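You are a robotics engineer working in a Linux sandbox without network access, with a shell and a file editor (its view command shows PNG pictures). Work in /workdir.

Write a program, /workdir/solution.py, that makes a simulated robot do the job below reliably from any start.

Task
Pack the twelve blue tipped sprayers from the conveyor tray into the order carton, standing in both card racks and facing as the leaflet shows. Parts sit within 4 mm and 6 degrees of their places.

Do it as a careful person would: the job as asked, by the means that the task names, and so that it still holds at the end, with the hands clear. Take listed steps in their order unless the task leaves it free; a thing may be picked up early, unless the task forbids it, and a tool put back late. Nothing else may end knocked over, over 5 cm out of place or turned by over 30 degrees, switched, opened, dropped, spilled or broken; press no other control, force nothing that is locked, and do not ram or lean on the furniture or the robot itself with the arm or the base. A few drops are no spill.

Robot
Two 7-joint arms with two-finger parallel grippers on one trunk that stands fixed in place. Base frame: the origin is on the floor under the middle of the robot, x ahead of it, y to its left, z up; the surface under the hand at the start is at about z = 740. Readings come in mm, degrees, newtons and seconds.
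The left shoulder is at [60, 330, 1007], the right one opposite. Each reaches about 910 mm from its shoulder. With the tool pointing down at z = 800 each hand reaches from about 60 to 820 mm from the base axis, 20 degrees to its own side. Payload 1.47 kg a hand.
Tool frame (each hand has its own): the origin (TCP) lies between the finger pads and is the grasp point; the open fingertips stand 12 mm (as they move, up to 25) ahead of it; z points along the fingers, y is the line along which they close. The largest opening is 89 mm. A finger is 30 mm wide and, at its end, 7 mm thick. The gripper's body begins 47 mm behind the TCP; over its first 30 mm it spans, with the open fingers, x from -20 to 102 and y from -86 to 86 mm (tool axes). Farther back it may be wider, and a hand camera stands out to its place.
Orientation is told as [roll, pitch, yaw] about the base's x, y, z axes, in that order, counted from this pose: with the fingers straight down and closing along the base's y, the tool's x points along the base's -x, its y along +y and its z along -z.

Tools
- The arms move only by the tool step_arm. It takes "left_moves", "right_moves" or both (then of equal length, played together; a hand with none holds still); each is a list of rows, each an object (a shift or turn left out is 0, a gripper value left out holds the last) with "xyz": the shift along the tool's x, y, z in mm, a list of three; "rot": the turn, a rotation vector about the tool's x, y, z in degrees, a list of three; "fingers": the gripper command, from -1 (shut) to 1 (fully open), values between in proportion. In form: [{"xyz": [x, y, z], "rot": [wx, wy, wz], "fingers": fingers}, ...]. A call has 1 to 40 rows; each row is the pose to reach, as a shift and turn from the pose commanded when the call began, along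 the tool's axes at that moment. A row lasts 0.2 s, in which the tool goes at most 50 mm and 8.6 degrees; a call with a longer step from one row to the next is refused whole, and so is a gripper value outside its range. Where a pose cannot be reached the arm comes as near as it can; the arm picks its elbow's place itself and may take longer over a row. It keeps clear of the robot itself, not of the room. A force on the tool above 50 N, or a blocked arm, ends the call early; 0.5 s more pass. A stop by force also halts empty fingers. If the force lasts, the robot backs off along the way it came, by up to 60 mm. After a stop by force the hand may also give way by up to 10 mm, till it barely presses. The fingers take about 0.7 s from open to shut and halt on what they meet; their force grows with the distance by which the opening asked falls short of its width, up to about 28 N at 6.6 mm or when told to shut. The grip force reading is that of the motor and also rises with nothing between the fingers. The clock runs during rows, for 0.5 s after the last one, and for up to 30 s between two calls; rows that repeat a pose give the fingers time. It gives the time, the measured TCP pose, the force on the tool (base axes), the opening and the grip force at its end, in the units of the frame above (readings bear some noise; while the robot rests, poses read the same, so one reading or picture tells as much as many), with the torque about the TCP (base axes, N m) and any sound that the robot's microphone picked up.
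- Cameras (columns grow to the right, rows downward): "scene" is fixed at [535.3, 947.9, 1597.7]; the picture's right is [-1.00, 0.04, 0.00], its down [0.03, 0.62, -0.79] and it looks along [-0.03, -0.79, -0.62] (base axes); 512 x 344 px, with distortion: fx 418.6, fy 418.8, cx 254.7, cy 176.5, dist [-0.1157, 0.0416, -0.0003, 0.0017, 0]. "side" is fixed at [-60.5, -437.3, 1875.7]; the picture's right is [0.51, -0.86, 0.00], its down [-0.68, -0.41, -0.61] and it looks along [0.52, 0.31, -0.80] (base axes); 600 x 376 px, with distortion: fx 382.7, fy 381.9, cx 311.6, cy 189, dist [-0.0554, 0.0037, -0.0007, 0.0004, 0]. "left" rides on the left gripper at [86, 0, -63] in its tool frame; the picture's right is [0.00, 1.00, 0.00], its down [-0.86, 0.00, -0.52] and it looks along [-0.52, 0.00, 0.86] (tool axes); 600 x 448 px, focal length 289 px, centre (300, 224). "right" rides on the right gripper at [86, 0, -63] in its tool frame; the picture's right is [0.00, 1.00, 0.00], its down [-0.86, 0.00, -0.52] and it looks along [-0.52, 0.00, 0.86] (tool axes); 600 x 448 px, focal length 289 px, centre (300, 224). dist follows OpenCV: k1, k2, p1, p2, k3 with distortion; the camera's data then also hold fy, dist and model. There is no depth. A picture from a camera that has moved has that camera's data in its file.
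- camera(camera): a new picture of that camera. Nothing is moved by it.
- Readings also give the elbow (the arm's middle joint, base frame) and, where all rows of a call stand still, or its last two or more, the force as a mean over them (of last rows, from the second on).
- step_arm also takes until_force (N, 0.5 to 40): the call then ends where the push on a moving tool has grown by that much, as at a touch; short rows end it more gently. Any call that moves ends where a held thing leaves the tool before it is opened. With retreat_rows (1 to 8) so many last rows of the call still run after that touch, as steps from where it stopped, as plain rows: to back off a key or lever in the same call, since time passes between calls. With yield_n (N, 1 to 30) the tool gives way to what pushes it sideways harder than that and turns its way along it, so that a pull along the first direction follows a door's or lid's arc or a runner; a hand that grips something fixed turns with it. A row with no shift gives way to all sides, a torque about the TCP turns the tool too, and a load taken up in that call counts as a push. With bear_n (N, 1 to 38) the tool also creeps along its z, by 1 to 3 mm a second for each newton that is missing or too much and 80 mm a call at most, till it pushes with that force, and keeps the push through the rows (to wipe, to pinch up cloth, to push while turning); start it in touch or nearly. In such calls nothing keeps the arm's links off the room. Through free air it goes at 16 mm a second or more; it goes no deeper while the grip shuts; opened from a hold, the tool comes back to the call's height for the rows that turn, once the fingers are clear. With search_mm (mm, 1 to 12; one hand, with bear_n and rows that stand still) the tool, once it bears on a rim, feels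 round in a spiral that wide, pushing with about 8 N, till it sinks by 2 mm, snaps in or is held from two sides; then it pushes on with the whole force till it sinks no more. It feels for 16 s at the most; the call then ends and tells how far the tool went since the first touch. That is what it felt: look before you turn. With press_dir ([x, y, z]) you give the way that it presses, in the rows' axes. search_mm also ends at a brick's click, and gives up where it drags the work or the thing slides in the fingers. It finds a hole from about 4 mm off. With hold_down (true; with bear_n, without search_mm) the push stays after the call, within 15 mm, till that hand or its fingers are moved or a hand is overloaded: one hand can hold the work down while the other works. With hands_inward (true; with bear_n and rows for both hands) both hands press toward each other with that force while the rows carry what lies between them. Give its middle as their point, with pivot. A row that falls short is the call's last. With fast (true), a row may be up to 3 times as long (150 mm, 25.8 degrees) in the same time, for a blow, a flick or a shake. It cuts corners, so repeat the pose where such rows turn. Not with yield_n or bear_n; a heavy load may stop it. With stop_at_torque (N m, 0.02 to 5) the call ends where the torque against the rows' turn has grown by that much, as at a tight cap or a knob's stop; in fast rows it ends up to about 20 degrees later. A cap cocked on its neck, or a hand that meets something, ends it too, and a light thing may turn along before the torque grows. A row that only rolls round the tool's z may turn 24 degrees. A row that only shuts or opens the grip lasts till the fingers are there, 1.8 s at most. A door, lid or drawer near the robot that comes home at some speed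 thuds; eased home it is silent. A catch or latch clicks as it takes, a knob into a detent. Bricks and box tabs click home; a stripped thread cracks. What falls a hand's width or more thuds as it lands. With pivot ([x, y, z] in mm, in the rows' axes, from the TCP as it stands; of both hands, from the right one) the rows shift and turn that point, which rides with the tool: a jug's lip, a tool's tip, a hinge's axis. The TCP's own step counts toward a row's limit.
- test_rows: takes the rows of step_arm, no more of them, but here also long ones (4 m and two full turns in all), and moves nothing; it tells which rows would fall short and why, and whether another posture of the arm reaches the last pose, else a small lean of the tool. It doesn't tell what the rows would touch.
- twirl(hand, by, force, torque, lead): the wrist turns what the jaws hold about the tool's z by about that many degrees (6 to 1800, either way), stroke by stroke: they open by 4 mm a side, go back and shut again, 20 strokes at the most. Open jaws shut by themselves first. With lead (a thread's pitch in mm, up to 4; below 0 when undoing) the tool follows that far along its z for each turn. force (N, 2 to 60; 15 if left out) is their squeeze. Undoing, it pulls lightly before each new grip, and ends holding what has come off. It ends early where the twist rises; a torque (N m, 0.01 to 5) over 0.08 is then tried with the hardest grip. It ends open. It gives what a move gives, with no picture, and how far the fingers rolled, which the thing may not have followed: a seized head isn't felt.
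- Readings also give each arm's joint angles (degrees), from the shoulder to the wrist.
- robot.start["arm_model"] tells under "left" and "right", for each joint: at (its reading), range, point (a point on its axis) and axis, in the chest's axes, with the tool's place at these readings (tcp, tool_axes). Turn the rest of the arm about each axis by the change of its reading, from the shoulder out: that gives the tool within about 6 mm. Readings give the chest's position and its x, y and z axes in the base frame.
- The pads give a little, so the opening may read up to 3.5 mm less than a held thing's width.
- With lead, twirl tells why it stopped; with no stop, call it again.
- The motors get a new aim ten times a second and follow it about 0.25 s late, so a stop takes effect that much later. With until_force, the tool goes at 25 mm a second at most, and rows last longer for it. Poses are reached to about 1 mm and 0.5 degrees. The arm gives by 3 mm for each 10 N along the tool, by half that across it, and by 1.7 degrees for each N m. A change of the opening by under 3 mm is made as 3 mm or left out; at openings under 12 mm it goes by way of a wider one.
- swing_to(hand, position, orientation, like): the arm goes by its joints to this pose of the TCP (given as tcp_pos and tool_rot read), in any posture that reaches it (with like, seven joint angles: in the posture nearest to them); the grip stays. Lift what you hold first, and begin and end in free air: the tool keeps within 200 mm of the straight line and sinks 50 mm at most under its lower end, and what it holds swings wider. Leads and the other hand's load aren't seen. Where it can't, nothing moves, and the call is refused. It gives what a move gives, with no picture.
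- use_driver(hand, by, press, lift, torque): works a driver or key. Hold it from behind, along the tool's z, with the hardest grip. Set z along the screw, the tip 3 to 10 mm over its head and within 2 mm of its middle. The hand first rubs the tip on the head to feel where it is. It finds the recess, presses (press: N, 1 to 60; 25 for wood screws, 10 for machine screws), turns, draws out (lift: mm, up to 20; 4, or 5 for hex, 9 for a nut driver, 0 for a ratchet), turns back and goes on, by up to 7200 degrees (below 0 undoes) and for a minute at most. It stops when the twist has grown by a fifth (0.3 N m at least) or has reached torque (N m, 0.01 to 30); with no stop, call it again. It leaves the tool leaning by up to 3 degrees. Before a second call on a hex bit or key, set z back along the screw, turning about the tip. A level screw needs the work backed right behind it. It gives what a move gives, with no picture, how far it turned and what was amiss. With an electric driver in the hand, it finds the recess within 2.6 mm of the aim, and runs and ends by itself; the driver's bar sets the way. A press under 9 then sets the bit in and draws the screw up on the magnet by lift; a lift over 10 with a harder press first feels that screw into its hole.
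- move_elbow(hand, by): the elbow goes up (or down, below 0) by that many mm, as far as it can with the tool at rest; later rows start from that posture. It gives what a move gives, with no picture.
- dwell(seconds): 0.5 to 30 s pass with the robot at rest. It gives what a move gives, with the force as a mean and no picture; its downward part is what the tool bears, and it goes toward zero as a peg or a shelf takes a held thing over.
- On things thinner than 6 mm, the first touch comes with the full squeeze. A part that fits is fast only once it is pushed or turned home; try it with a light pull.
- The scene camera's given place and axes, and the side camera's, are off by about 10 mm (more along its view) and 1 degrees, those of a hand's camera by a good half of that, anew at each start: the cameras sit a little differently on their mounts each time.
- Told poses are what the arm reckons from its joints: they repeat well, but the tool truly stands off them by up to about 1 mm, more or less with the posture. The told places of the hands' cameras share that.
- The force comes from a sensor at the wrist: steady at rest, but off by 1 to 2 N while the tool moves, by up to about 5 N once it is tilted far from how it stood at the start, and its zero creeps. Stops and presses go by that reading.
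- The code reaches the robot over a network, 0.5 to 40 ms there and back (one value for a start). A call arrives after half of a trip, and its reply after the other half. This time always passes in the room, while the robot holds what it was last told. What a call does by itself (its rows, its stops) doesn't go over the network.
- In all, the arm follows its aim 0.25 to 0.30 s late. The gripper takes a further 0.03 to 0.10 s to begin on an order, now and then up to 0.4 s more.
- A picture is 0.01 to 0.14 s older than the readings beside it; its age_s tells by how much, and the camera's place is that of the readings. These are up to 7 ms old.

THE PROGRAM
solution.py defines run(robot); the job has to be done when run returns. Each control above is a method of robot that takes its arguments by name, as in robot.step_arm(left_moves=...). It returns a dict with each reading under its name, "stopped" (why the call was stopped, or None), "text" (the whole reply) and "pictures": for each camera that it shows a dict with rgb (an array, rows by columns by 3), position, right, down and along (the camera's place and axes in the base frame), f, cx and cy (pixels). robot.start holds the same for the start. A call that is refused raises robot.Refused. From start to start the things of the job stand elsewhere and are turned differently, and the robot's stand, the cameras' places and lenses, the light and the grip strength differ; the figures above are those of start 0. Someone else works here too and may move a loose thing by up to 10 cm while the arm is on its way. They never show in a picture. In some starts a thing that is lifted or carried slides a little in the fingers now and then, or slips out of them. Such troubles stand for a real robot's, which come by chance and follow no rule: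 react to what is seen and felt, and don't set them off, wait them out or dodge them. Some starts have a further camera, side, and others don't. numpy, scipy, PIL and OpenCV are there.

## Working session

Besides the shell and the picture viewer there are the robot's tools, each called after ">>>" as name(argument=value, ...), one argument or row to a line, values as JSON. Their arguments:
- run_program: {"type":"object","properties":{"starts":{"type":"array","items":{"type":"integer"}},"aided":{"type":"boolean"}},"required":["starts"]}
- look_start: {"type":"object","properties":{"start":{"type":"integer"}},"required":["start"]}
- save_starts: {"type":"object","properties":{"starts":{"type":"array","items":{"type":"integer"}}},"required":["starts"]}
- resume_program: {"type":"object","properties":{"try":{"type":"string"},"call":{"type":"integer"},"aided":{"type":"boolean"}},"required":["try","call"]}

Start 0 reads:
t: 0.0
left_tcp_pos: [338.3, 617.9, 1120.3]
left_tool_rot: [0.0, 0.0, 0.0]
left_force: [0.0, 0.0, 0.0]
left_wrist_torque: [0.0, 0.0, 0.0]
left_opening: 88.8
left_gripper_force: 0.0
left_joint angles: [-47.6, -14.2, 1.3, 106.6, 0.3, 87.6, 133.7]
left_elbow: [47.0, 314.2, 1304.0]
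right_tcp_pos: [431.3, -167.9, 1070.2]
right_tool_rot: [0.1, 0.0, -0.1]
right_force: [0.0, 0.0, 0.0]
right_wrist_torque: [0.0, 0.0, 0.0]
right_opening: 88.8
right_gripper_force: 0.0
right_joint angles: [72.7, -20.1, -41.1, 114.6, -13.1, 81.0, -144.4]
right_elbow: [74.1, -401.2, 1296.0]
chest position: [-0.0, 0.1, 1007.0]
chest axes: [[1.0, 0.0, 0.0], [0.0, 1.0, 0.0], [0.0, 0.0, 1.0]]
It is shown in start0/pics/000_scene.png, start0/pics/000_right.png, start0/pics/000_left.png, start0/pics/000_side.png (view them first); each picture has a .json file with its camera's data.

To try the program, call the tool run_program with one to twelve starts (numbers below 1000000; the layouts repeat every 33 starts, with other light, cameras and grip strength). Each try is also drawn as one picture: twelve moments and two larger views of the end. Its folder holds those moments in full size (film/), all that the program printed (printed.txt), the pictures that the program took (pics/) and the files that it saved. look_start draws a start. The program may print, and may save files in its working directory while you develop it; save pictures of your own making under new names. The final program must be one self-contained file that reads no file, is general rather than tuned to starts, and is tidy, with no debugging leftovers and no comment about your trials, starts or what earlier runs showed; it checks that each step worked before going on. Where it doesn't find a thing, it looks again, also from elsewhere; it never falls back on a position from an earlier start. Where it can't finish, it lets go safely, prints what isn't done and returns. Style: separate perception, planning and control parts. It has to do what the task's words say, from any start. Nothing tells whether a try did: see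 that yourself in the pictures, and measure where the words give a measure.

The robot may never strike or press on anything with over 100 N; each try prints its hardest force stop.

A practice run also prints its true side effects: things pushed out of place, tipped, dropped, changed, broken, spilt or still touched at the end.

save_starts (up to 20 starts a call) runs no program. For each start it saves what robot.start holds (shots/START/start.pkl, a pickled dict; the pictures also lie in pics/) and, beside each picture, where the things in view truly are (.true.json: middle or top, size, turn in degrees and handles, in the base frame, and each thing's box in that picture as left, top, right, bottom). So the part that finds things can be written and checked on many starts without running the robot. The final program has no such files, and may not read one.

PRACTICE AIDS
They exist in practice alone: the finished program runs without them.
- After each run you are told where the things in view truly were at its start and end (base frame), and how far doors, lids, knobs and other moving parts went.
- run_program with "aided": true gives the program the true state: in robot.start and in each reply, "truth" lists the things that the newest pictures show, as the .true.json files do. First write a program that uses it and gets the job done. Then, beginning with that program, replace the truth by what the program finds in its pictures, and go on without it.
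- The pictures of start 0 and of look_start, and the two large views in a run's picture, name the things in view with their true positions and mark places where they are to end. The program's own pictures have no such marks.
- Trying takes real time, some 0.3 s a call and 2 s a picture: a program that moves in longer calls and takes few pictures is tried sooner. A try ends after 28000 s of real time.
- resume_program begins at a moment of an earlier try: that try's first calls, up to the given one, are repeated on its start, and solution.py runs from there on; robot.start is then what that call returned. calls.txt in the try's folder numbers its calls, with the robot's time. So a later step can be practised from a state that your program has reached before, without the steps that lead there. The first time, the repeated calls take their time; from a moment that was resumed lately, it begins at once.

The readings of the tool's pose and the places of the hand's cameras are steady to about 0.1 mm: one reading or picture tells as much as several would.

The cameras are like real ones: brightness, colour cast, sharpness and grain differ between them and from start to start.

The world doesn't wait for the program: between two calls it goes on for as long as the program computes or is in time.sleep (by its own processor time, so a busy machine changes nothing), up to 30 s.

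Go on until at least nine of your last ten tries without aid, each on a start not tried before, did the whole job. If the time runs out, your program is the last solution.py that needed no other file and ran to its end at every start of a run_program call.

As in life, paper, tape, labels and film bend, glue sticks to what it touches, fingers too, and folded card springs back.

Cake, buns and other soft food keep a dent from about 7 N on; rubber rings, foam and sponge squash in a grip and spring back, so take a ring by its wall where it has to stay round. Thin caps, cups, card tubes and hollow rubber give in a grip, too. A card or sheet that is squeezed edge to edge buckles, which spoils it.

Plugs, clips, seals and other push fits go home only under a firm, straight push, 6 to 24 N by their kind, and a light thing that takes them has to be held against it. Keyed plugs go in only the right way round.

```bash
cd /workdir; ls -laR . | head -50; for f in start0/pics/*.json; do echo $f; cat $f; echo; done; nproc; free -g; python3 -V
```

```text
.:
total 16
drwxr-xr-x  4 agent agent 4096 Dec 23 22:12 .
drwxr-xr-x 22 root  root  4096 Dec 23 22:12 ..
drwxr-xr-x  2 agent agent 4096 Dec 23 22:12 pics
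drwxr-xr-x  3 agent agent 4096 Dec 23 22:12 start0

./pics:
total 8
drwxr-xr-x 2 agent agent 4096 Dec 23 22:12 .
drwxr-xr-x 4 agent agent 4096 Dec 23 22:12 ..

./start0:
total 12
drwxr-xr-x 3 agent agent 4096 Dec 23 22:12 .
drwxr-xr-x 4 agent agent 4096 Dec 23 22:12 ..
drwxr-xr-x 2 agent agent 4096 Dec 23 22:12 pics

./start0/pics:
total 1364
drwxr-xr-x 2 agent agent   4096 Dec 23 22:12 .
drwxr-xr-x 3 agent agent   4096 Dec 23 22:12 ..
-rw-r--r-- 1 agent agent    191 Jan  1  1970 000_left.json
-rw-r--r-- 1 agent agent 337218 Jan  1  1970 000_left.png
-rw-r--r-- 1 agent agent    194 Jan  1  1970 000_right.json
-rw-r--r-- 1 agent agent 363333 Jan  1  1970 000_right.png
-rw-r--r-- 1 agent agent    274 Jan  1  1970 000_scene.json
-rw-r--r-- 1 agent agent 311111 Jan  1  1970 000_scene.png
-rw-r--r-- 1 agent agent    274 Jan  1  1970 000_side.json
-rw-r--r-- 1 agent agent 356100 Jan  1  1970 000_side.png
start0/pics/000_left.json
{"position": [251.3, 618.1, 1183.9], "right": [-0.0014, 1.0, -0.0012], "down": [0.856, 0.0018, 0.517], "along": [0.517, -0.0003, -0.856], "f": 289.3, "cx": 300.0, "cy": 224.0, "age_s": 0.026}
start0/pics/000_right.json
{"position": [344.7, -167.6, 1133.5], "right": [0.0012, 1.0, 0.0008], "down": [0.8563, -0.0014, 0.5165], "along": [0.5165, 0.0001, -0.8563], "f": 289.3, "cx": 300.0, "cy": 224.0, "age_s": 0.048}
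start0/pics/000_scene.json
{"position": [535.3, 947.9, 1597.7], "right": [-0.9991, 0.0434, 0.0], "down": [0.0268, 0.6176, -0.786], "along": [-0.0341, -0.7853, -0.6182], "f": 418.6, "cx": 254.7, "cy": 176.5, "fy": 418.8, "dist": [-0.1157, 0.0416, -0.0003, 0.0017, 0], "model": "radial", "age_s": 0.036}
start0/pics/000_side.json
{"position": [-60.5, -437.3, 1875.7], "right": [0.5122, -0.8589, 0.0], "down": [-0.6836, -0.4077, -0.6054], "along": [0.52, 0.3101, -0.7959], "f": 382.7, "cx": 311.6, "cy": 189.0, "fy": 381.9, "dist": [-0.0554, 0.0037, -0.0007, 0.0004, 0], "model": "radial", "age_s": 0.029}
2
               total        used        free      shared  buff/cache   available
Mem:               3           0           3           0           0           3
Swap:              0           0           0
Python 3.13.15
```

View /workdir/start0/pics/000_scene.png

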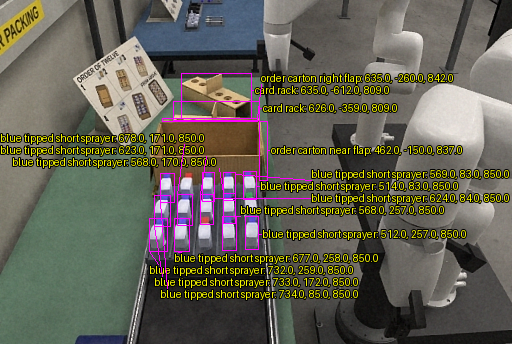

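View /workdir/start0/pics/000_right.png

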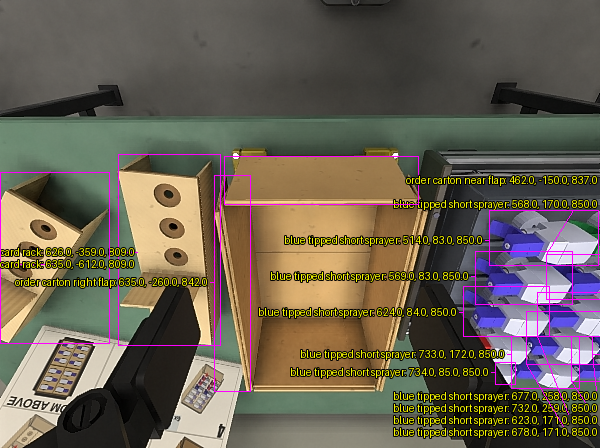

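View /workdir/start0/pics/000_left.png

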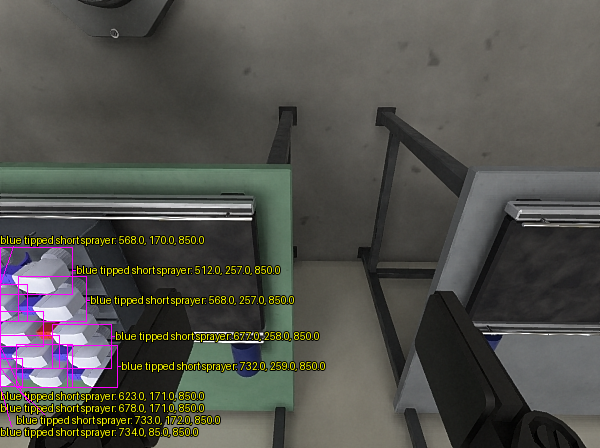

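View /workdir/start0/pics/000_side.png

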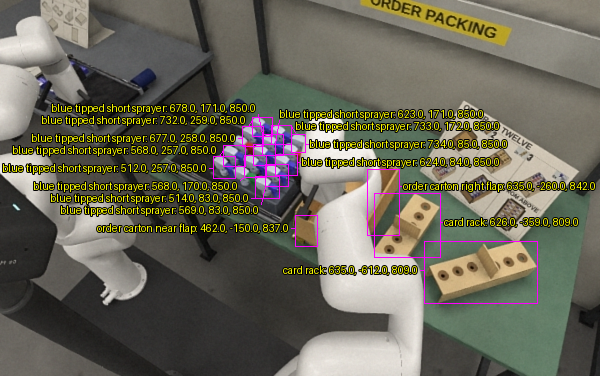

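>>> save_starts(
  starts=[0,1,2,3,4,5,6,7,8,9,10,11,12,13,14,15,16,17,18,19],
)

```text
shots/0: start.pkl, pics/000_scene.true.json, pics/000_right.true.json, pics/000_left.true.json, pics/000_side.true.json
shots/1: start.pkl, pics/000_scene.true.json, pics/000_right.true.json, pics/000_left.true.json, pics/000_side.true.json
shots/2: start.pkl, pics/000_scene.true.json, pics/000_right.true.json, pics/000_left.true.json, pics/000_side.true.json
shots/3: start.pkl, pics/000_scene.true.json, pics/000_right.true.json, pics/000_left.true.json, pics/000_side.true.json
shots/4: start.pkl, pics/000_scene.true.json, pics/000_right.true.json, pics/000_left.true.json, pics/000_side.true.json
shots/5: start.pkl, pics/000_scene.true.json, pics/000_right.true.json, pics/000_left.true.json, pics/000_side.true.json
shots/6: start.pkl, pics/000_scene.true.json, pics/000_right.true.json, pics/000_left.true.json, pics/000_side.true.json
shots/7: start.pkl, pics/000_scene.true.json, pics/000_right.true.json, pics/000_left.true.json, pics/000_side.true.json
shots/8: start.pkl, pics/000_scene.true.json, pics/000_right.true.json, pics/000_left.true.json, pics/000_side.true.json
shots/9: start.pkl, pics/000_scene.true.json, pics/000_right.true.json, pics/000_left.true.json, pics/000_side.true.json
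shots/10: start.pkl, pics/000_scene.true.json, pics/000_right.true.json, pics/000_left.true.json, pics/000_side.true.json
shots/11: start.pkl, pics/000_scene.true.json, pics/000_right.true.json, pics/000_left.true.json, pics/000_side.true.json
shots/12: start.pkl, pics/000_scene.true.json, pics/000_right.true.json, pics/000_left.true.json, pics/000_side.true.json
shots/13: start.pkl, pics/000_scene.true.json, pics/000_right.true.json, pics/000_left.true.json, pics/000_side.true.json
shots/14: start.pkl, pics/000_scene.true.json, pics/000_right.true.json, pics/000_left.true.json, pics/000_side.true.json
shots/15: start.pkl, pics/000_scene.true.json, pics/000_right.true.json, pics/000_left.true.json, pics/000_side.true.json
shots/16: start.pkl, pics/000_scene.true.json, pics/000_right.true.json, pics/000_left.true.json, pics/000_side.true.json
shots/17: start.pkl, pics/000_scene.true.json, pics/000_right.true.json, pics/000_left.true.json, pics/000_side.true.json
shots/18: start.pkl, pics/000_scene.true.json, pics/000_right.true.json, pics/000_left.true.json, pics/000_side.true.json
shots/19: start.pkl, pics/000_scene.true.json, pics/000_right.true.json, pics/000_left.true.json, pics/000_side.true.json
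```

```bash
cd /workdir; ls -R shots/0; cat shots/0/pics/000_scene.true.json; echo; cat shots/0/pics/000_right.true.json; echo; python3 -c "
import pickle
d=pickle.load(open('shots/0/start.pkl','rb'))
for k,v in d.items():
    if k=='pictures':
        for c,p in v.items(): print(c,{kk:(vv if kk!='rgb' else vv.shape) for kk,vv in p.items()})
    else: print(k,':',v)
"
```

```text
shots/0:
pics
start.pkl

shots/0/pics:
000_left.json
000_left.png
000_left.true.json
000_right.json
000_right.png
000_right.true.json
000_scene.json
000_scene.png
000_scene.true.json
000_side.json
000_side.png
000_side.true.json
{"time_s": 0.0, "things": [{"name": "card rack", "centre": [626.0, -359.0, 809.0], "size": [94.0, 316.0, 138.0], "yaw": -96.0, "tilt": 0, "foot_top_z": [740.0, 878.0], "box": [173, 101, 259, 120]}, {"name": "blue tipped short sprayer", "centre": [512.0, 257.0, 850.0], "size": [76.0, 31.0, 125.0], "yaw": -94.0, "tilt": 0, "foot_top_z": [788.0, 913.0], "box": [245, 216, 258, 249]}, {"name": "blue tipped short sprayer", "centre": [568.0, 257.0, 850.0], "size": [76.0, 31.0, 125.0], "yaw": -87.0, "tilt": 0, "foot_top_z": [788.0, 913.0], "box": [222, 216, 236, 250]}, {"name": "blue tipped short sprayer", "centre": [677.0, 258.0, 850.0], "size": [76.0, 31.0, 125.0], "yaw": -91.0, "tilt": 0, "foot_top_z": [788.0, 913.0], "box": [174, 218, 189, 251]}, {"name": "blue tipped short sprayer", "centre": [732.0, 259.0, 850.0], "size": [76.0, 31.0, 125.0], "yaw": -93.0, "tilt": 0, "foot_top_z": [788.0, 913.0], "box": [149, 218, 167, 251]}, {"name": "blue tipped short sprayer", "centre": [568.0, 170.0, 850.0], "size": [76.0, 31.0, 125.0], "yaw": -88.0, "tilt": 0, "foot_top_z": [788.0, 913.0], "box": [223, 193, 235, 223]}, {"name": "blue tipped short sprayer", "centre": [623.0, 171.0, 850.0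], "size": [76.0, 31.0, 125.0], "yaw": -90.0, "tilt": 0, "foot_top_z": [788.0, 913.0], "box": [200, 194, 213, 224]}, {"name": "card rack", "centre": [635.0, -612.0, 809.0], "size": [94.0, 316.0, 138.0], "yaw": -134.0, "tilt": 0, "foot_top_z": [740.0, 878.0], "box": [181, 73, 251, 118]}, {"name": "blue tipped short sprayer", "centre": [678.0, 171.0, 850.0], "size": [76.0, 31.0, 125.0], "yaw": -92.0, "tilt": 0, "foot_top_z": [788.0, 913.0], "box": [177, 194, 192, 225]}, {"name": "blue tipped short sprayer", "centre": [733.0, 172.0, 850.0], "size": [76.0, 31.0, 125.0], "yaw": -94.0, "tilt": 0, "foot_top_z": [788.0, 913.0], "box": [154, 195, 170, 226]}, {"name": "blue tipped short sprayer", "centre": [514.0, 83.0, 850.0], "size": [76.0, 31.0, 125.0], "yaw": -87.0, "tilt": 0, "foot_top_z": [788.0, 913.0], "box": [243, 171, 256, 199]}, {"name": "blue tipped short sprayer", "centre": [569.0, 83.0, 850.0], "size": [76.0, 31.0, 125.0], "yaw": -89.0, "tilt": 0, "foot_top_z": [788.0, 913.0], "box": [223, 172, 235, 200]}, {"name": "blue tipped short sprayer", "centre": [624.0, 84.0, 850.0], "size": [76.0, 31.0, 125.0], "yaw": -91.0, "tilt": 0, "foot_top_z": [788.0, 913.0], "box": [202, 172, 214, 201]}, {"name": "blue tipped short sprayer", "centre": [734.0, 85.0, 850.0], "size": [76.0, 31.0, 125.0], "yaw": -86.0, "tilt": 0, "foot_top_z": [788.0, 913.0], "box": [160, 173, 174, 202]}, {"name": "order carton near flap", "centre": [462.0, -150.0, 837.0], "handles": [[457.0, -150.0, 801.0]], "moves": "turns", "axis": [0.0, -1.0, 0.0], "pivot": [469.0, -150.0, 885.0], "now": 172.0, "shut_open": [-90.0, 172.0], "box": [259, 121, 267, 180]}, {"name": "order carton right flap", "centre": [635.0, -260.0, 842.0], "handles": [[635.0, -265.0, 806.0]], "moves": "turns", "axis": [1.0, 0.0, 0.0], "pivot":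 [635.0, -253.0, 890.0], "now": 172.0, "shut_open": [-90.0, 172.0], "box": [162, 118, 257, 121]}]}
{"time_s": 0.0, "things": [{"name": "card rack", "centre": [626.0, -359.0, 809.0], "size": [94.0, 316.0, 138.0], "yaw": -96.0, "tilt": 0, "foot_top_z": [740.0, 878.0], "box": [118, 154, 220, 345]}, {"name": "blue tipped short sprayer", "centre": [512.0, 257.0, 850.0], "size": [76.0, 31.0, 125.0], "yaw": -94.0, "tilt": 0, "foot_top_z": [788.0, 913.0]}, {"name": "blue tipped short sprayer", "centre": [568.0, 257.0, 850.0], "size": [76.0, 31.0, 125.0], "yaw": -87.0, "tilt": 0, "foot_top_z": [788.0, 913.0]}, {"name": "blue tipped short sprayer", "centre": [677.0, 258.0, 850.0], "size": [76.0, 31.0, 125.0], "yaw": -91.0, "tilt": 0, "foot_top_z": [788.0, 913.0], "box": [592, 336, 600, 354]}, {"name": "blue tipped short sprayer", "centre": [732.0, 259.0, 850.0], "size": [76.0, 31.0, 125.0], "yaw": -93.0, "tilt": 0, "foot_top_z": [788.0, 913.0], "box": [571, 336, 600, 381]}, {"name": "blue tipped short sprayer", "centre": [568.0, 170.0, 850.0], "size": [76.0, 31.0, 125.0], "yaw": -88.0, "tilt": 0, "foot_top_z": [788.0, 913.0], "box": [546, 254, 600, 299]}, {"name": "blue tipped short sprayer", "centre": [623.0, 171.0, 850.0], "size": [76.0, 31.0, 125.0], "yaw": -90.0, "tilt": 0, "foot_top_z": [788.0, 913.0], "box": [537, 292, 600, 336]}, {"name": "card rack", "centre": [635.0, -612.0, 809.0], "size": [94.0, 316.0, 138.0], "yaw": -134.0, "tilt": 0, "foot_top_z": [740.0, 878.0], "box": [0, 172, 109, 343]}, {"name": "blue tipped short sprayer", "centre": [678.0, 171.0, 850.0], "size": [76.0, 31.0, 125.0], "yaw": -92.0, "tilt": 0, "foot_top_z": [788.0, 913.0], "box": [526, 311, 600, 364]}, {"name": "blue tipped short sprayer", "centre": [733.0, 172.0, 850.0], "size": [76.0, 31.0, 125.0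], "yaw": -94.0, "tilt": 0, "foot_top_z": [788.0, 913.0], "box": [511, 336, 579, 388]}, {"name": "blue tipped short sprayer", "centre": [514.0, 83.0, 850.0], "size": [76.0, 31.0, 125.0], "yaw": -87.0, "tilt": 0, "foot_top_z": [788.0, 913.0], "box": [489, 210, 598, 265]}, {"name": "blue tipped short sprayer", "centre": [569.0, 83.0, 850.0], "size": [76.0, 31.0, 125.0], "yaw": -89.0, "tilt": 0, "foot_top_z": [788.0, 913.0], "box": [475, 251, 572, 304]}, {"name": "blue tipped short sprayer", "centre": [624.0, 84.0, 850.0], "size": [76.0, 31.0, 125.0], "yaw": -91.0, "tilt": 0, "foot_top_z": [788.0, 913.0], "box": [463, 286, 549, 336]}, {"name": "blue tipped short sprayer", "centre": [734.0, 85.0, 850.0], "size": [76.0, 31.0, 125.0], "yaw": -86.0, "tilt": 0, "foot_top_z": [788.0, 913.0], "box": [495, 362, 515, 384]}, {"name": "order carton near flap", "centre": [462.0, -150.0, 837.0], "handles": [[457.0, -150.0, 801.0]], "moves": "turns", "axis": [0.0, -1.0, 0.0], "pivot": [469.0, -150.0, 885.0], "now": 172.0, "shut_open": [-90.0, 172.0], "box": [224, 156, 418, 204]}, {"name": "order carton right flap", "centre": [635.0, -260.0, 842.0], "handles": [[635.0, -265.0, 806.0]], "moves": "turns", "axis": [1.0, 0.0, 0.0], "pivot": [635.0, -253.0, 890.0], "now": 172.0, "shut_open": [-90.0, 172.0], "box": [214, 175, 250, 391]}]}
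stopped : None
text : t: 0.0
left_tcp_pos: [338.3, 617.9, 1120.3]
left_tool_rot: [0.0, 0.0, 0.0]
left_force: [0.0, 0.0, 0.0]
left_wrist_torque: [0.0, 0.0, 0.0]
left_opening: 88.8
left_gripper_force: 0.0
left_joint angles: [-47.6, -14.2, 1.3, 106.6, 0.3, 87.6, 133.7]
left_elbow: [47.0, 314.2, 1304.0]
right_tcp_pos: [431.3, -167.9, 1070.2]
right_tool_rot: [0.1, 0.0, -0.1]
right_force: [0.0, 0.0, 0.0]
right_wrist_torque: [0.0, 0.0, 0.0]
right_opening: 88.8
right_gripper_force: 0.0
right_joint angles: [72.7, -20.1, -41.1, 114.6, -13.1, 81.0, -144.4]
right_elbow: [74.1, -401.2, 1296.0]
chest position: [-0.0, 0.1, 1007.0]
chest axes: [[1.0, 0.0, 0.0], [0.0, 1.0, 0.0], [0.0, 0.0, 1.0]]
t : 0.0
left_tcp_pos : [338.3, 617.9, 1120.3]
left_tool_rot : [0.0, 0.0, 0.0]
left_force : [0.0, 0.0, 0.0]
left_wrist_torque : [0.0, 0.0, 0.0]
left_opening : 88.8
left_gripper_force : 0.0
left_joint angles : [-47.6, -14.2, 1.3, 106.6, 0.3, 87.6, 133.7]
left_elbow : [47.0, 314.2, 1304.0]
right_tcp_pos : [431.3, -167.9, 1070.2]
right_tool_rot : [0.1, 0.0, -0.1]
right_force : [0.0, 0.0, 0.0]
right_wrist_torque : [0.0, 0.0, 0.0]
right_opening : 88.8
right_gripper_force : 0.0
right_joint angles : [72.7, -20.1, -41.1, 114.6, -13.1, 81.0, -144.4]
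right_elbow : [74.1, -401.2, 1296.0]
chest position : [-0.0, 0.1, 1007.0]
chest axes : [[1.0, 0.0, 0.0], [0.0, 1.0, 0.0], [0.0, 0.0, 1.0]]
scene {'position': array([ 535.3,  947.9, 1597.7]), 'right': array([-0.9991,  0.0434,  0.    ]), 'down': array([ 0.0268,  0.6176, -0.786 ]), 'along': array([-0.0341, -0.7853, -0.6182]), 'f': 418.6, 'cx': 254.7, 'cy': 176.5, 'fy': 418.8, 'dist': array([-0.1157,  0.0416, -0.0003,  0.0017,  0.    ]), 'model': 'radial', 'age_s': 0.036, 'rgb': (344, 512, 3)}
right {'position': array([ 344.7, -167.6, 1133.5]), 'right': array([1.2e-03, 1.0e+00, 8.0e-04]), 'down': array([ 0.8563, -0.0014,  0.5165]), 'along': array([ 5.165e-01,  1.000e-04, -8.563e-01]), 'f': 289.3, 'cx': 300.0, 'cy': 224.0, 'age_s': 0.048, 'rgb': (448, 600, 3)}
left {'position': array([ 251.3,  618.1, 1183.9]), 'right': array([-0.0014,  1.    , -0.0012]), 'down': array([0.856 , 0.0018, 0.517 ]), 'along': array([ 5.17e-01, -3.00e-04, -8.56e-01]), 'f': 289.3, 'cx': 300.0, 'cy': 224.0, 'age_s': 0.026, 'rgb': (448, 600, 3)}
side {'position': array([ -60.5, -437.3, 1875.7]), 'right': array([ 0.5122, -0.8589,  0.    ]), 'down': array([-0.6836, -0.4077, -0.6054]), 'along': array([ 0.52  ,  0.3101, -0.7959]), 'f': 382.7, 'cx': 311.6, 'cy': 189.0, 'fy': 381.9, 'dist': array([-0.0554,  0.0037, -0.0007,  0.0004,  0.    ]), 'model': 'radial', 'age_s': 0.029, 'rgb': (376, 600, 3)}
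arm_model : {'left': {'at': [-47.58, -14.22, 1.32, 106.61, 0.34, 87.57, 133.69], 'range': [[-175.0, 175.0], [-116.0, 118.0], [-175.0, 175.0], [-3.0, 181.0], [-175.0, 175.0], [-95.0, 178.0], [-175.0, 175.0]], 'point': [[60.0, 330.0, 0.0], [60.0, 330.0, 0.0], [11.5, 276.9, 284.0], [46.7, 313.6, 296.9], [285.6, 563.1, 360.0], [285.6, 563.1, 360.0], [338.1, 618.1, 263.1]], 'axis': [[0.0, 0.0, -1.0], [-0.7382, 0.6746, 0.0], [0.1657, 0.1813, -0.9694], [-0.723, 0.6909, 0.0056], [-0.6901, -0.7225, 0.0418], [-0.7231, 0.6907, -0.0003], [-0.0007, -0.0002, 1.0]], 'slides': [False, False, False, False, False, False, False], 'tcp': [338.2, 618.1, 113.3], 'tool_axes': [[-1.0, -0.0001, -0.0007], [-0.0001, 1.0, 0.0002], [0.0007, 0.0002, -1.0]]}, 'right': {'at': [72.65, -20.07, -41.1, 114.62, -13.11, 80.97, -144.45], 'range': [[-175.0, 175.0], [-116.0, 118.0], [-175.0, 175.0], [-3.0, 181.0], [-175.0, 175.0], [-95.0, 178.0], [-175.0, 175.0]], 'point': [[60.0, -330.0, 0.0], [60.0, -330.0, 0.0], [30.0, -426.0, 275.2], [74.0, -400.8, 288.8], [369.6, -212.3, 309.8], [369.6, -212.3, 309.8], [431.5, -168.1, 212.9]], 'axis': [[0.0, 0.0, 1.0], [-0.9545, 0.2982, 0.0], [-0.1023, -0.3276, 0.9393], [-0.5352, 0.814, 0.2256], [0.8049, 0.5725, -0.1562], [-0.5794, 0.815, 0.0016], [-0.0003, 0.0017, -1.0]], 'slides': [False, False, False, False, False, False, False], 'tcp': [431.4, -167.8, 63.1], 'tool_axes': [[-1.0, 0.0025, 0.0003], [0.0025, 1.0, 0.0017], [-0.0003, 0.0017, -1.0]]}}
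```

```bash
cd /workdir; cat > tools_sum.py <<'E'
import json,glob,pickle,sys
import numpy as np
for s in sorted(int(p.split('/')[1]) for p in glob.glob('shots/*')):
    th={}
    for f in glob.glob(f'shots/{s}/pics/*.true.json'):
        for t in json.load(open(f))['things']:
            th[(t['name'],tuple(t['centre']))]=t
    d=pickle.load(open(f'shots/{s}/start.pkl','rb'))
    print('==',s,list(d['pictures']),d['left_tcp_pos'],d['right_tcp_pos'],d['chest position'], d['pictures']['scene']['position'])
    sp=[t for t in th.values() if 'sprayer' in t['name']]
    for t in th.values():
        if 'sprayer' not in t['name']: print('   ',t['name'],t['centre'],t.get('size'),t.get('yaw'),t.get('pivot'),t.get('axis'),t.get('now'))
    if sp:
        c=np.array([t['centre'] for t in sp]); print('   ',len(sp),set(t['name'] for t in sp),set(tuple(t['size']) for t in sp),c.min(0),c.max(0),[t['yaw'] for t in sp])
E
python3 tools_sum.py
```

```text
== 0 ['scene', 'right', 'left', 'side'] [338.3, 617.9, 1120.3] [431.3, -167.9, 1070.2] [-0.0, 0.1, 1007.0] [ 535.3  947.9 1597.7]
    card rack [626.0, -359.0, 809.0] [94.0, 316.0, 138.0] -96.0 None None None
    card rack [635.0, -612.0, 809.0] [94.0, 316.0, 138.0] -134.0 None None None
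    order carton near flap [462.0, -150.0, 837.0] None None [469.0, -150.0, 885.0] [0.0, -1.0, 0.0] 172.0
    order carton right flap [635.0, -260.0, 842.0] None None [635.0, -253.0, 890.0] [1.0, 0.0, 0.0] 172.0
    12 {'blue tipped short sprayer'} {(76.0, 31.0, 125.0)} [512.  83. 850.] [734. 259. 850.] [-94.0, -87.0, -91.0, -93.0, -88.0, -90.0, -92.0, -94.0, -87.0, -89.0, -91.0, -86.0]
== 1 ['scene', 'right', 'left', 'side'] [269.6, 671.3, 1061.0] [462.4, -22.9, 1094.7] [0.1, 0.1, 1006.9] [ 324.3  788.9 1802.2]
    card rack [620.0, -228.0, 809.0] [94.0, 316.0, 138.0] -86.0 None None None
    card rack [561.0, -444.0, 809.0] [94.0, 316.0, 138.0] -109.0 None None None
    order carton near flap [412.0, 0.0, 837.0] None None [419.0, 0.0, 885.0] [0.0, -1.0, 0.0] 172.0
    order carton right flap [585.0, -110.0, 842.0] None None [585.0, -103.0, 890.0] [1.0, 0.0, 0.0] 172.0
    12 {'blue tipped short sprayer'} {(76.0, 31.0, 125.0)} [464. 215. 850.] [686. 389. 850.] [-94.0, -87.0, -91.0, -93.0, -88.0, -90.0, -92.0, -94.0, -87.0, -89.0, -91.0, -86.0]
== 2 ['scene', 'right', 'left', 'side'] [453.0, 665.3, 1025.9] [344.8, -186.1, 1152.9] [-0.1, -0.1, 1007.0] [  82.6  600.5 1801.7]
    card rack [665.0, -406.0, 809.0] [94.0, 316.0, 138.0] -85.0 None None None
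    card rack [710.0, -587.0, 809.0] [94.0, 316.0, 138.0] 105.0 None None None
    order carton near flap [412.0, -200.0, 837.0] None None [419.0, -200.0, 885.0] [0.0, -1.0, 0.0] 172.0
    order carton left flap [585.0, -90.0, 842.0] None None [585.0, -97.0, 890.0] [-1.0, 0.0, 0.0] 172.0
    12 {'blue tipped short sprayer'} {(76.0, 31.0, 125.0)} [464.  15. 850.] [686. 189. 850.] [-94.0, -87.0, -91.0, -93.0, -88.0, -90.0, -92.0, -94.0, -87.0, -89.0, -91.0, -86.0]
== 3 ['scene', 'right', 'left', 'side'] [317.1, 636.9, 1113.8] [434.0, -160.8, 1047.9] [-0.3, -0.0, 1007.0] [  90.6  698.8 2216.1]
    card rack [624.0, -288.0, 809.0] [94.0, 316.0, 138.0] -98.0 None None None
    card rack [582.0, -582.0, 809.0] [94.0, 316.0, 138.0] 133.0 None None None
    order carton near flap [412.0, -100.0, 837.0] None None [419.0, -100.0, 885.0] [0.0, -1.0, 0.0] 172.0
    order carton right flap [585.0, -210.0, 842.0] None None [585.0, -203.0, 890.0] [1.0, 0.0, 0.0] 172.0
    12 {'blue tipped short sprayer'} {(76.0, 31.0, 125.0)} [464. 115. 850.] [686. 289. 850.] [-94.0, -87.0, -91.0, -93.0, -88.0, -90.0, -92.0, -94.0, -87.0, -89.0, -91.0, -86.0]
== 4 ['scene', 'right', 'left', 'side'] [294.5, 654.7, 1048.1] [382.2, -84.5, 1142.7] [0.1, 0.1, 1006.9] [ 551.8 -702.1 1799. ]
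    card rack [627.0, -285.0, 809.0] [94.0, 316.0, 138.0] -73.0 None None None
    card rack [663.0, -487.0, 809.0] [94.0, 316.0, 138.0] 98.0 None None None
    order carton near flap [412.0, -50.0, 837.0] None None [419.0, -50.0, 885.0] [0.0, -1.0, 0.0] 172.0
    order carton right flap [585.0, -160.0, 842.0] None None [585.0, -153.0, 890.0] [1.0, 0.0, 0.0] 172.0
    12 {'blue tipped short sprayer'} {(76.0, 31.0, 125.0)} [463. 168. 850.] [686. 344. 850.] [-94.0, -87.0, -91.0, -93.0, -88.0, -90.0, -92.0, -94.0, -87.0, -89.0, -91.0, -86.0]
== 5 ['scene', 'right', 'left', 'side'] [362.5, 148.9, 1119.3] [337.3, -198.9, 1120.9] [-0.2, -0.0, 1007.0] [ 300.  -826.9 1700.7]
    card rack [609.0, -454.0, 809.0] [94.0, 316.0, 138.0] -75.0 None None None
    card rack [571.0, -648.0, 809.0] [94.0, 316.0, 138.0] 99.0 None None None
    order carton near flap [412.0, -200.0, 837.0] None None [419.0, -200.0, 885.0] [0.0, -1.0, 0.0] 172.0
    13 {'green tipped short sprayer', 'blue tipped short sprayer'} {(76.0, 31.0, 125.0)} [464.  15. 850.] [686. 189. 850.] [-94.0, -87.0, -91.0, -93.0, -88.0, -90.0, -92.0, -94.0, -87.0, -89.0, -91.0, -86.0, -86.0]
== 6 ['scene', 'right', 'left', 'side'] [348.6, 607.5, 1113.1] [440.8, -140.3, 1054.3] [0.2, -0.0, 1007.0] [  361.  -1058.2  1578.1]
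    card rack [566.0, -381.0, 809.0] [94.0, 316.0, 138.0] -84.0 None None None
    card rack [586.0, -619.0, 809.0] [94.0, 316.0, 138.0] -98.0 None None None
    order carton near flap [412.0, -200.0, 837.0] None None [419.0, -200.0, 885.0] [0.0, -1.0, 0.0] 172.0
    order carton left flap [585.0, -90.0, 842.0] None None [585.0, -97.0, 890.0] [-1.0, 0.0, 0.0] 172.0
    12 {'blue tipped short sprayer'} {(76.0, 31.0, 125.0)} [467.  62. 850.] [688. 237. 850.] [-94.0, -87.0, -91.0, -93.0, -88.0, -90.0, -92.0, -94.0, -87.0, -89.0, -91.0, -86.0]
== 7 ['scene', 'right', 'left', 'side'] [346.8, 306.8, 1120.7] [386.6, -62.2, 1081.0] [-0.1, 0.1, 1007.0] [ 382.6  744.3 1562.5]
    card rack [611.0, -185.0, 809.0] [94.0, 316.0, 138.0] -90.0 None None None
    card rack [523.0, -405.0, 809.0] [94.0, 316.0, 138.0] -83.0 None None None
    order carton near flap [362.0, 0.0, 837.0] None None [369.0, 0.0, 885.0] [0.0, -1.0, 0.0] 172.0
    13 {'green tipped short sprayer', 'blue tipped short sprayer'} {(76.0, 31.0, 125.0)} [414. 215. 850.] [635. 389. 850.] [-94.0, -87.0, -91.0, -93.0, -88.0, -90.0, -92.0, -94.0, -87.0, -89.0, -91.0, -86.0, -86.0]
== 8 ['scene', 'right', 'left', 'side'] [356.0, 162.4, 1151.2] [426.5, -181.8, 1050.8] [-0.1, 0.0, 1006.9] [ 327.6  353.8 1771.8]
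    card rack [560.0, -394.0, 809.0] [94.0, 316.0, 138.0] -87.0 None None None
    card rack [542.0, -554.0, 809.0] [94.0, 316.0, 138.0] 86.0 None None None
    order carton near flap [412.0, -150.0, 837.0] None None [419.0, -150.0, 885.0] [0.0, -1.0, 0.0] 172.0
    order carton right flap [585.0, -260.0, 842.0] None None [585.0, -253.0, 890.0] [1.0, 0.0, 0.0] 172.0
    12 {'blue tipped short sprayer'} {(76.0, 31.0, 125.0)} [464.  65. 850.] [686. 239. 850.] [-94.0, -87.0, -91.0, -93.0, -88.0, -90.0, -92.0, -94.0, -87.0, -89.0, -91.0, -86.0]
== 9 ['scene', 'right', 'left', 'side'] [394.6, 240.7, 1056.7] [377.7, -105.4, 1092.2] [-0.0, 0.0, 1007.0] [ 522.3 -902.5 1487.4]
    card rack [684.0, -341.0, 809.0] [94.0, 316.0, 138.0] -98.0 None None None
    card rack [723.0, -520.0, 809.0] [94.0, 316.0, 138.0] 91.0 None None None
    order carton near flap [512.0, -100.0, 837.0] None None [519.0, -100.0, 885.0] [0.0, -1.0, 0.0] 172.0
    13 {'green tipped short sprayer', 'blue tipped short sprayer'} {(76.0, 31.0, 125.0)} [564. 115. 850.] [786. 289. 850.] [-94.0, -87.0, -91.0, -93.0, -88.0, -90.0, -92.0, -94.0, -87.0, -89.0, -91.0, -86.0, -86.0]
== 10 ['scene', 'right', 'left', 'side'] [365.4, 284.6, 1103.2] [381.5, -88.8, 1067.3] [0.0, 0.1, 1007.0] [ 574.9 -801.5 1540.1]
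    card rack [683.0, -261.0, 809.0] [94.0, 316.0, 138.0] 87.0 None None None
    card rack [691.0, -424.0, 809.0] [94.0, 316.0, 138.0] 94.0 None None None
    order carton near flap [512.0, -50.0, 837.0] None None [519.0, -50.0, 885.0] [0.0, -1.0, 0.0] 172.0
    13 {'green tipped short sprayer', 'blue tipped short sprayer'} {(76.0, 31.0, 125.0)} [564. 165. 850.] [786. 339. 850.] [-94.0, -87.0, -91.0, -93.0, -88.0, -90.0, -92.0, -94.0, -87.0, -89.0, -91.0, -86.0, -86.0]
== 11 ['scene', 'right', 'left', 'side'] [424.7, 288.9, 1051.3] [388.0, -49.1, 1075.4] [-0.2, -0.1, 1006.8] [ 291.2 -827.4 1579.8]
    card rack [585.0, -299.0, 809.0] [94.0, 316.0, 138.0] -94.0 None None None
    card rack [559.0, -531.0, 809.0] [94.0, 316.0, 138.0] -71.0 None None None
    14 {'red tipped short sprayer', 'green tipped short sprayer', 'blue tipped short sprayer'} {(76.0, 31.0, 125.0)} [464. 165. 850.] [685. 339. 850.] [-94.0, -87.0, -91.0, -93.0, -88.0, -90.0, -92.0, -94.0, -87.0, -89.0, -91.0, -86.0, -86.0, -89.0]
== 12 ['scene', 'right', 'left', 'side'] [419.9, 194.6, 1053.2] [354.0, -167.5, 1126.9] [0.2, 0.0, 1007.0] [  289.6 -1276.   1737. ]
    card rack [562.0, -362.0, 809.0] [94.0, 316.0, 138.0] -89.0 None None None
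    card rack [576.0, -531.0, 809.0] [94.0, 316.0, 138.0] -84.0 None None None
    14 {'red tipped short sprayer', 'green tipped short sprayer', 'blue tipped short sprayer'} {(76.0, 31.0, 125.0)} [464.  65. 850.] [686. 239. 850.] [-94.0, -87.0, -91.0, -93.0, -88.0, -90.0, -92.0, -94.0, -87.0, -89.0, -91.0, -86.0, -86.0, -89.0]
== 13 ['scene', 'right', 'left', 'side'] [342.3, 189.9, 1151.1] [372.6, -123.3, 1113.0] [-0.0, 0.1, 1007.0] [ 213.2 -784.6 1596.1]
    card rack [609.0, -325.0, 809.0] [94.0, 316.0, 138.0] 88.0 None None None
    card rack [574.0, -506.0, 809.0] [94.0, 316.0, 138.0] 74.0 None None None
    order carton near flap [412.0, -150.0, 837.0] None None [419.0, -150.0, 885.0] [0.0, -1.0, 0.0] 172.0
    13 {'green tipped short sprayer', 'blue tipped short sprayer'} {(76.0, 31.0, 125.0)} [464.  65. 850.] [686. 239. 850.] [-94.0, -87.0, -91.0, -93.0, -88.0, -90.0, -92.0, -94.0, -87.0, -89.0, -91.0, -86.0, -86.0]
== 14 ['scene', 'right', 'left', 'side'] [304.5, 647.1, 1143.7] [385.4, -70.3, 1105.4] [0.2, 0.1, 1007.1] [ 431.8 -715.1 1793.3]
    card rack [698.0, -289.0, 809.0] [94.0, 316.0, 138.0] -91.0 None None None
    card rack [716.0, -444.0, 809.0] [94.0, 316.0, 138.0] -96.0 None None None
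    order carton near flap [512.0, -50.0, 837.0] None None [519.0, -50.0, 885.0] [0.0, -1.0, 0.0] 172.0
    order carton right flap [685.0, -160.0, 842.0] None None [685.0, -153.0, 890.0] [1.0, 0.0, 0.0] 172.0
    12 {'blue tipped short sprayer'} {(76.0, 31.0, 125.0)} [564. 165. 850.] [786. 339. 850.] [-94.0, -87.0, -91.0, -93.0, -88.0, -90.0, -92.0, -94.0, -87.0, -89.0, -91.0, -86.0]
== 15 ['scene', 'right', 'left', 'side'] [292.6, 656.1, 1103.0] [374.7, -113.2, 1140.8] [0.0, 0.2, 1007.2] [ 362.4 -706.3 1692.1]
    card rack [601.0, -246.0, 809.0] [94.0, 316.0, 138.0] -83.0 None None None
    card rack [630.0, -419.0, 809.0] [94.0, 316.0, 138.0] -85.0 None None None
    order carton near flap [412.0, -50.0, 837.0] None None [419.0, -50.0, 885.0] [0.0, -1.0, 0.0] 172.0
    order carton right flap [585.0, -160.0, 842.0] None None [585.0, -153.0, 890.0] [1.0, 0.0, 0.0] 172.0
    12 {'blue tipped short sprayer'} {(76.0, 31.0, 125.0)} [464. 165. 850.] [686. 339. 850.] [-94.0, -87.0, -91.0, -93.0, -88.0, -90.0, -92.0, -94.0, -87.0, -89.0, -91.0, -86.0]
== 16 ['scene', 'right', 'left', 'side'] [409.7, 215.0, 1077.9] [384.7, -74.5, 1124.2] [0.1, 0.0, 1007.0] [ 275.7 -791.3 1696.6]
    card rack [608.0, -312.0, 809.0] [94.0, 316.0, 138.0] -82.0 None None None
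    card rack [603.0, -496.0, 809.0] [94.0, 316.0, 138.0] -102.0 None None None
    14 {'red tipped short sprayer', 'green tipped short sprayer', 'blue tipped short sprayer'} {(76.0, 31.0, 125.0)} [464. 115. 850.] [686. 289. 850.] [-94.0, -87.0, -91.0, -93.0, -88.0, -90.0, -92.0, -94.0, -87.0, -89.0, -91.0, -86.0, -86.0, -89.0]
== 17 ['scene', 'right', 'left', 'side'] [382.5, 259.9, 1065.7] [318.3, -43.2, 1142.0] [0.0, -0.1, 1007.0] [ 514.9  638.8 1657. ]
    card rack [552.0, -264.0, 809.0] [94.0, 316.0, 138.0] -94.0 None None None
    card rack [518.0, -498.0, 809.0] [94.0, 316.0, 138.0] 75.0 None None None
    14 {'red tipped short sprayer', 'green tipped short sprayer', 'blue tipped short sprayer'} {(76.0, 31.0, 125.0)} [414. 165. 850.] [636. 339. 850.] [-94.0, -87.0, -91.0, -93.0, -88.0, -90.0, -92.0, -94.0, -87.0, -89.0, -91.0, -86.0, -86.0, -89.0]
== 18 ['scene', 'right', 'left', 'side'] [345.6, 610.7, 1092.8] [349.7, -174.3, 1148.7] [-0.3, 0.0, 1006.9] [ 290.  -725.3 1840.2]
    card rack [683.0, -383.0, 809.0] [94.0, 316.0, 138.0] -111.0 None None None
    card rack [673.0, -611.0, 809.0] [94.0, 316.0, 138.0] -77.0 None None None
    order carton near flap [462.0, -150.0, 837.0] None None [469.0, -150.0, 885.0] [0.0, -1.0, 0.0] 172.0
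    order carton right flap [635.0, -260.0, 842.0] None None [635.0, -253.0, 890.0] [1.0, 0.0, 0.0] 172.0
    12 {'blue tipped short sprayer'} {(76.0, 31.0, 125.0)} [514.  65. 850.] [736. 239. 850.] [-94.0, -87.0, -91.0, -93.0, -88.0, -90.0, -92.0, -94.0, -87.0, -89.0, -91.0, -86.0]
== 19 ['scene', 'right', 'left', 'side'] [384.1, 257.9, 1112.5] [365.4, -141.5, 1145.5] [-0.1, -0.1, 1006.9] [ 520.4 -686.6 1728.2]
    card rack [727.0, -338.0, 809.0] [94.0, 316.0, 138.0] -89.0 None None None
    card rack [667.0, -484.0, 809.0] [94.0, 316.0, 138.0] -101.0 None None None
    order carton near flap [512.0, -100.0, 837.0] None None [519.0, -100.0, 885.0] [0.0, -1.0, 0.0] 172.0
    13 {'green tipped short sprayer', 'blue tipped short sprayer'} {(76.0, 31.0, 125.0)} [564. 115. 850.] [786. 289. 850.] [-94.0, -87.0, -91.0, -93.0, -88.0, -90.0, -92.0, -94.0, -87.0, -89.0, -91.0, -86.0, -86.0]
```

```bash
cd /workdir; cat > mont.py <<'E'
import sys
from PIL import Image
def mont(files,out,cols,scale=1.0):
    ims=[Image.open(f).convert('RGB') for f in files]
    ims=[i.resize((int(i.width*scale),int(i.height*scale)),Image.LANCZOS) for i in ims]
    w=max(i.width for i in ims);h=max(i.height for i in ims)
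    rows=(len(ims)+cols-1)//cols
    M=Image.new('RGB',(w*cols,h*rows))
    for k,i in enumerate(ims): M.paste(i,((k%cols)*w,(k//cols)*h))
    M.save(out)
if __name__=='__main__':
    mont(sys.argv[4:],sys.argv[1],int(sys.argv[2]),float(sys.argv[3]))
E
python3 mont.py /tmp/m1.png 3 1 shots/{0,1,2,3,4,5,6,7,8}/pics/000_scene.png; python3 mont.py /tmp/m2.png 3 1 shots/{0,1,2,3,4,5,6,7,8}/pics/000_right.png
```

```text
(no output)
```

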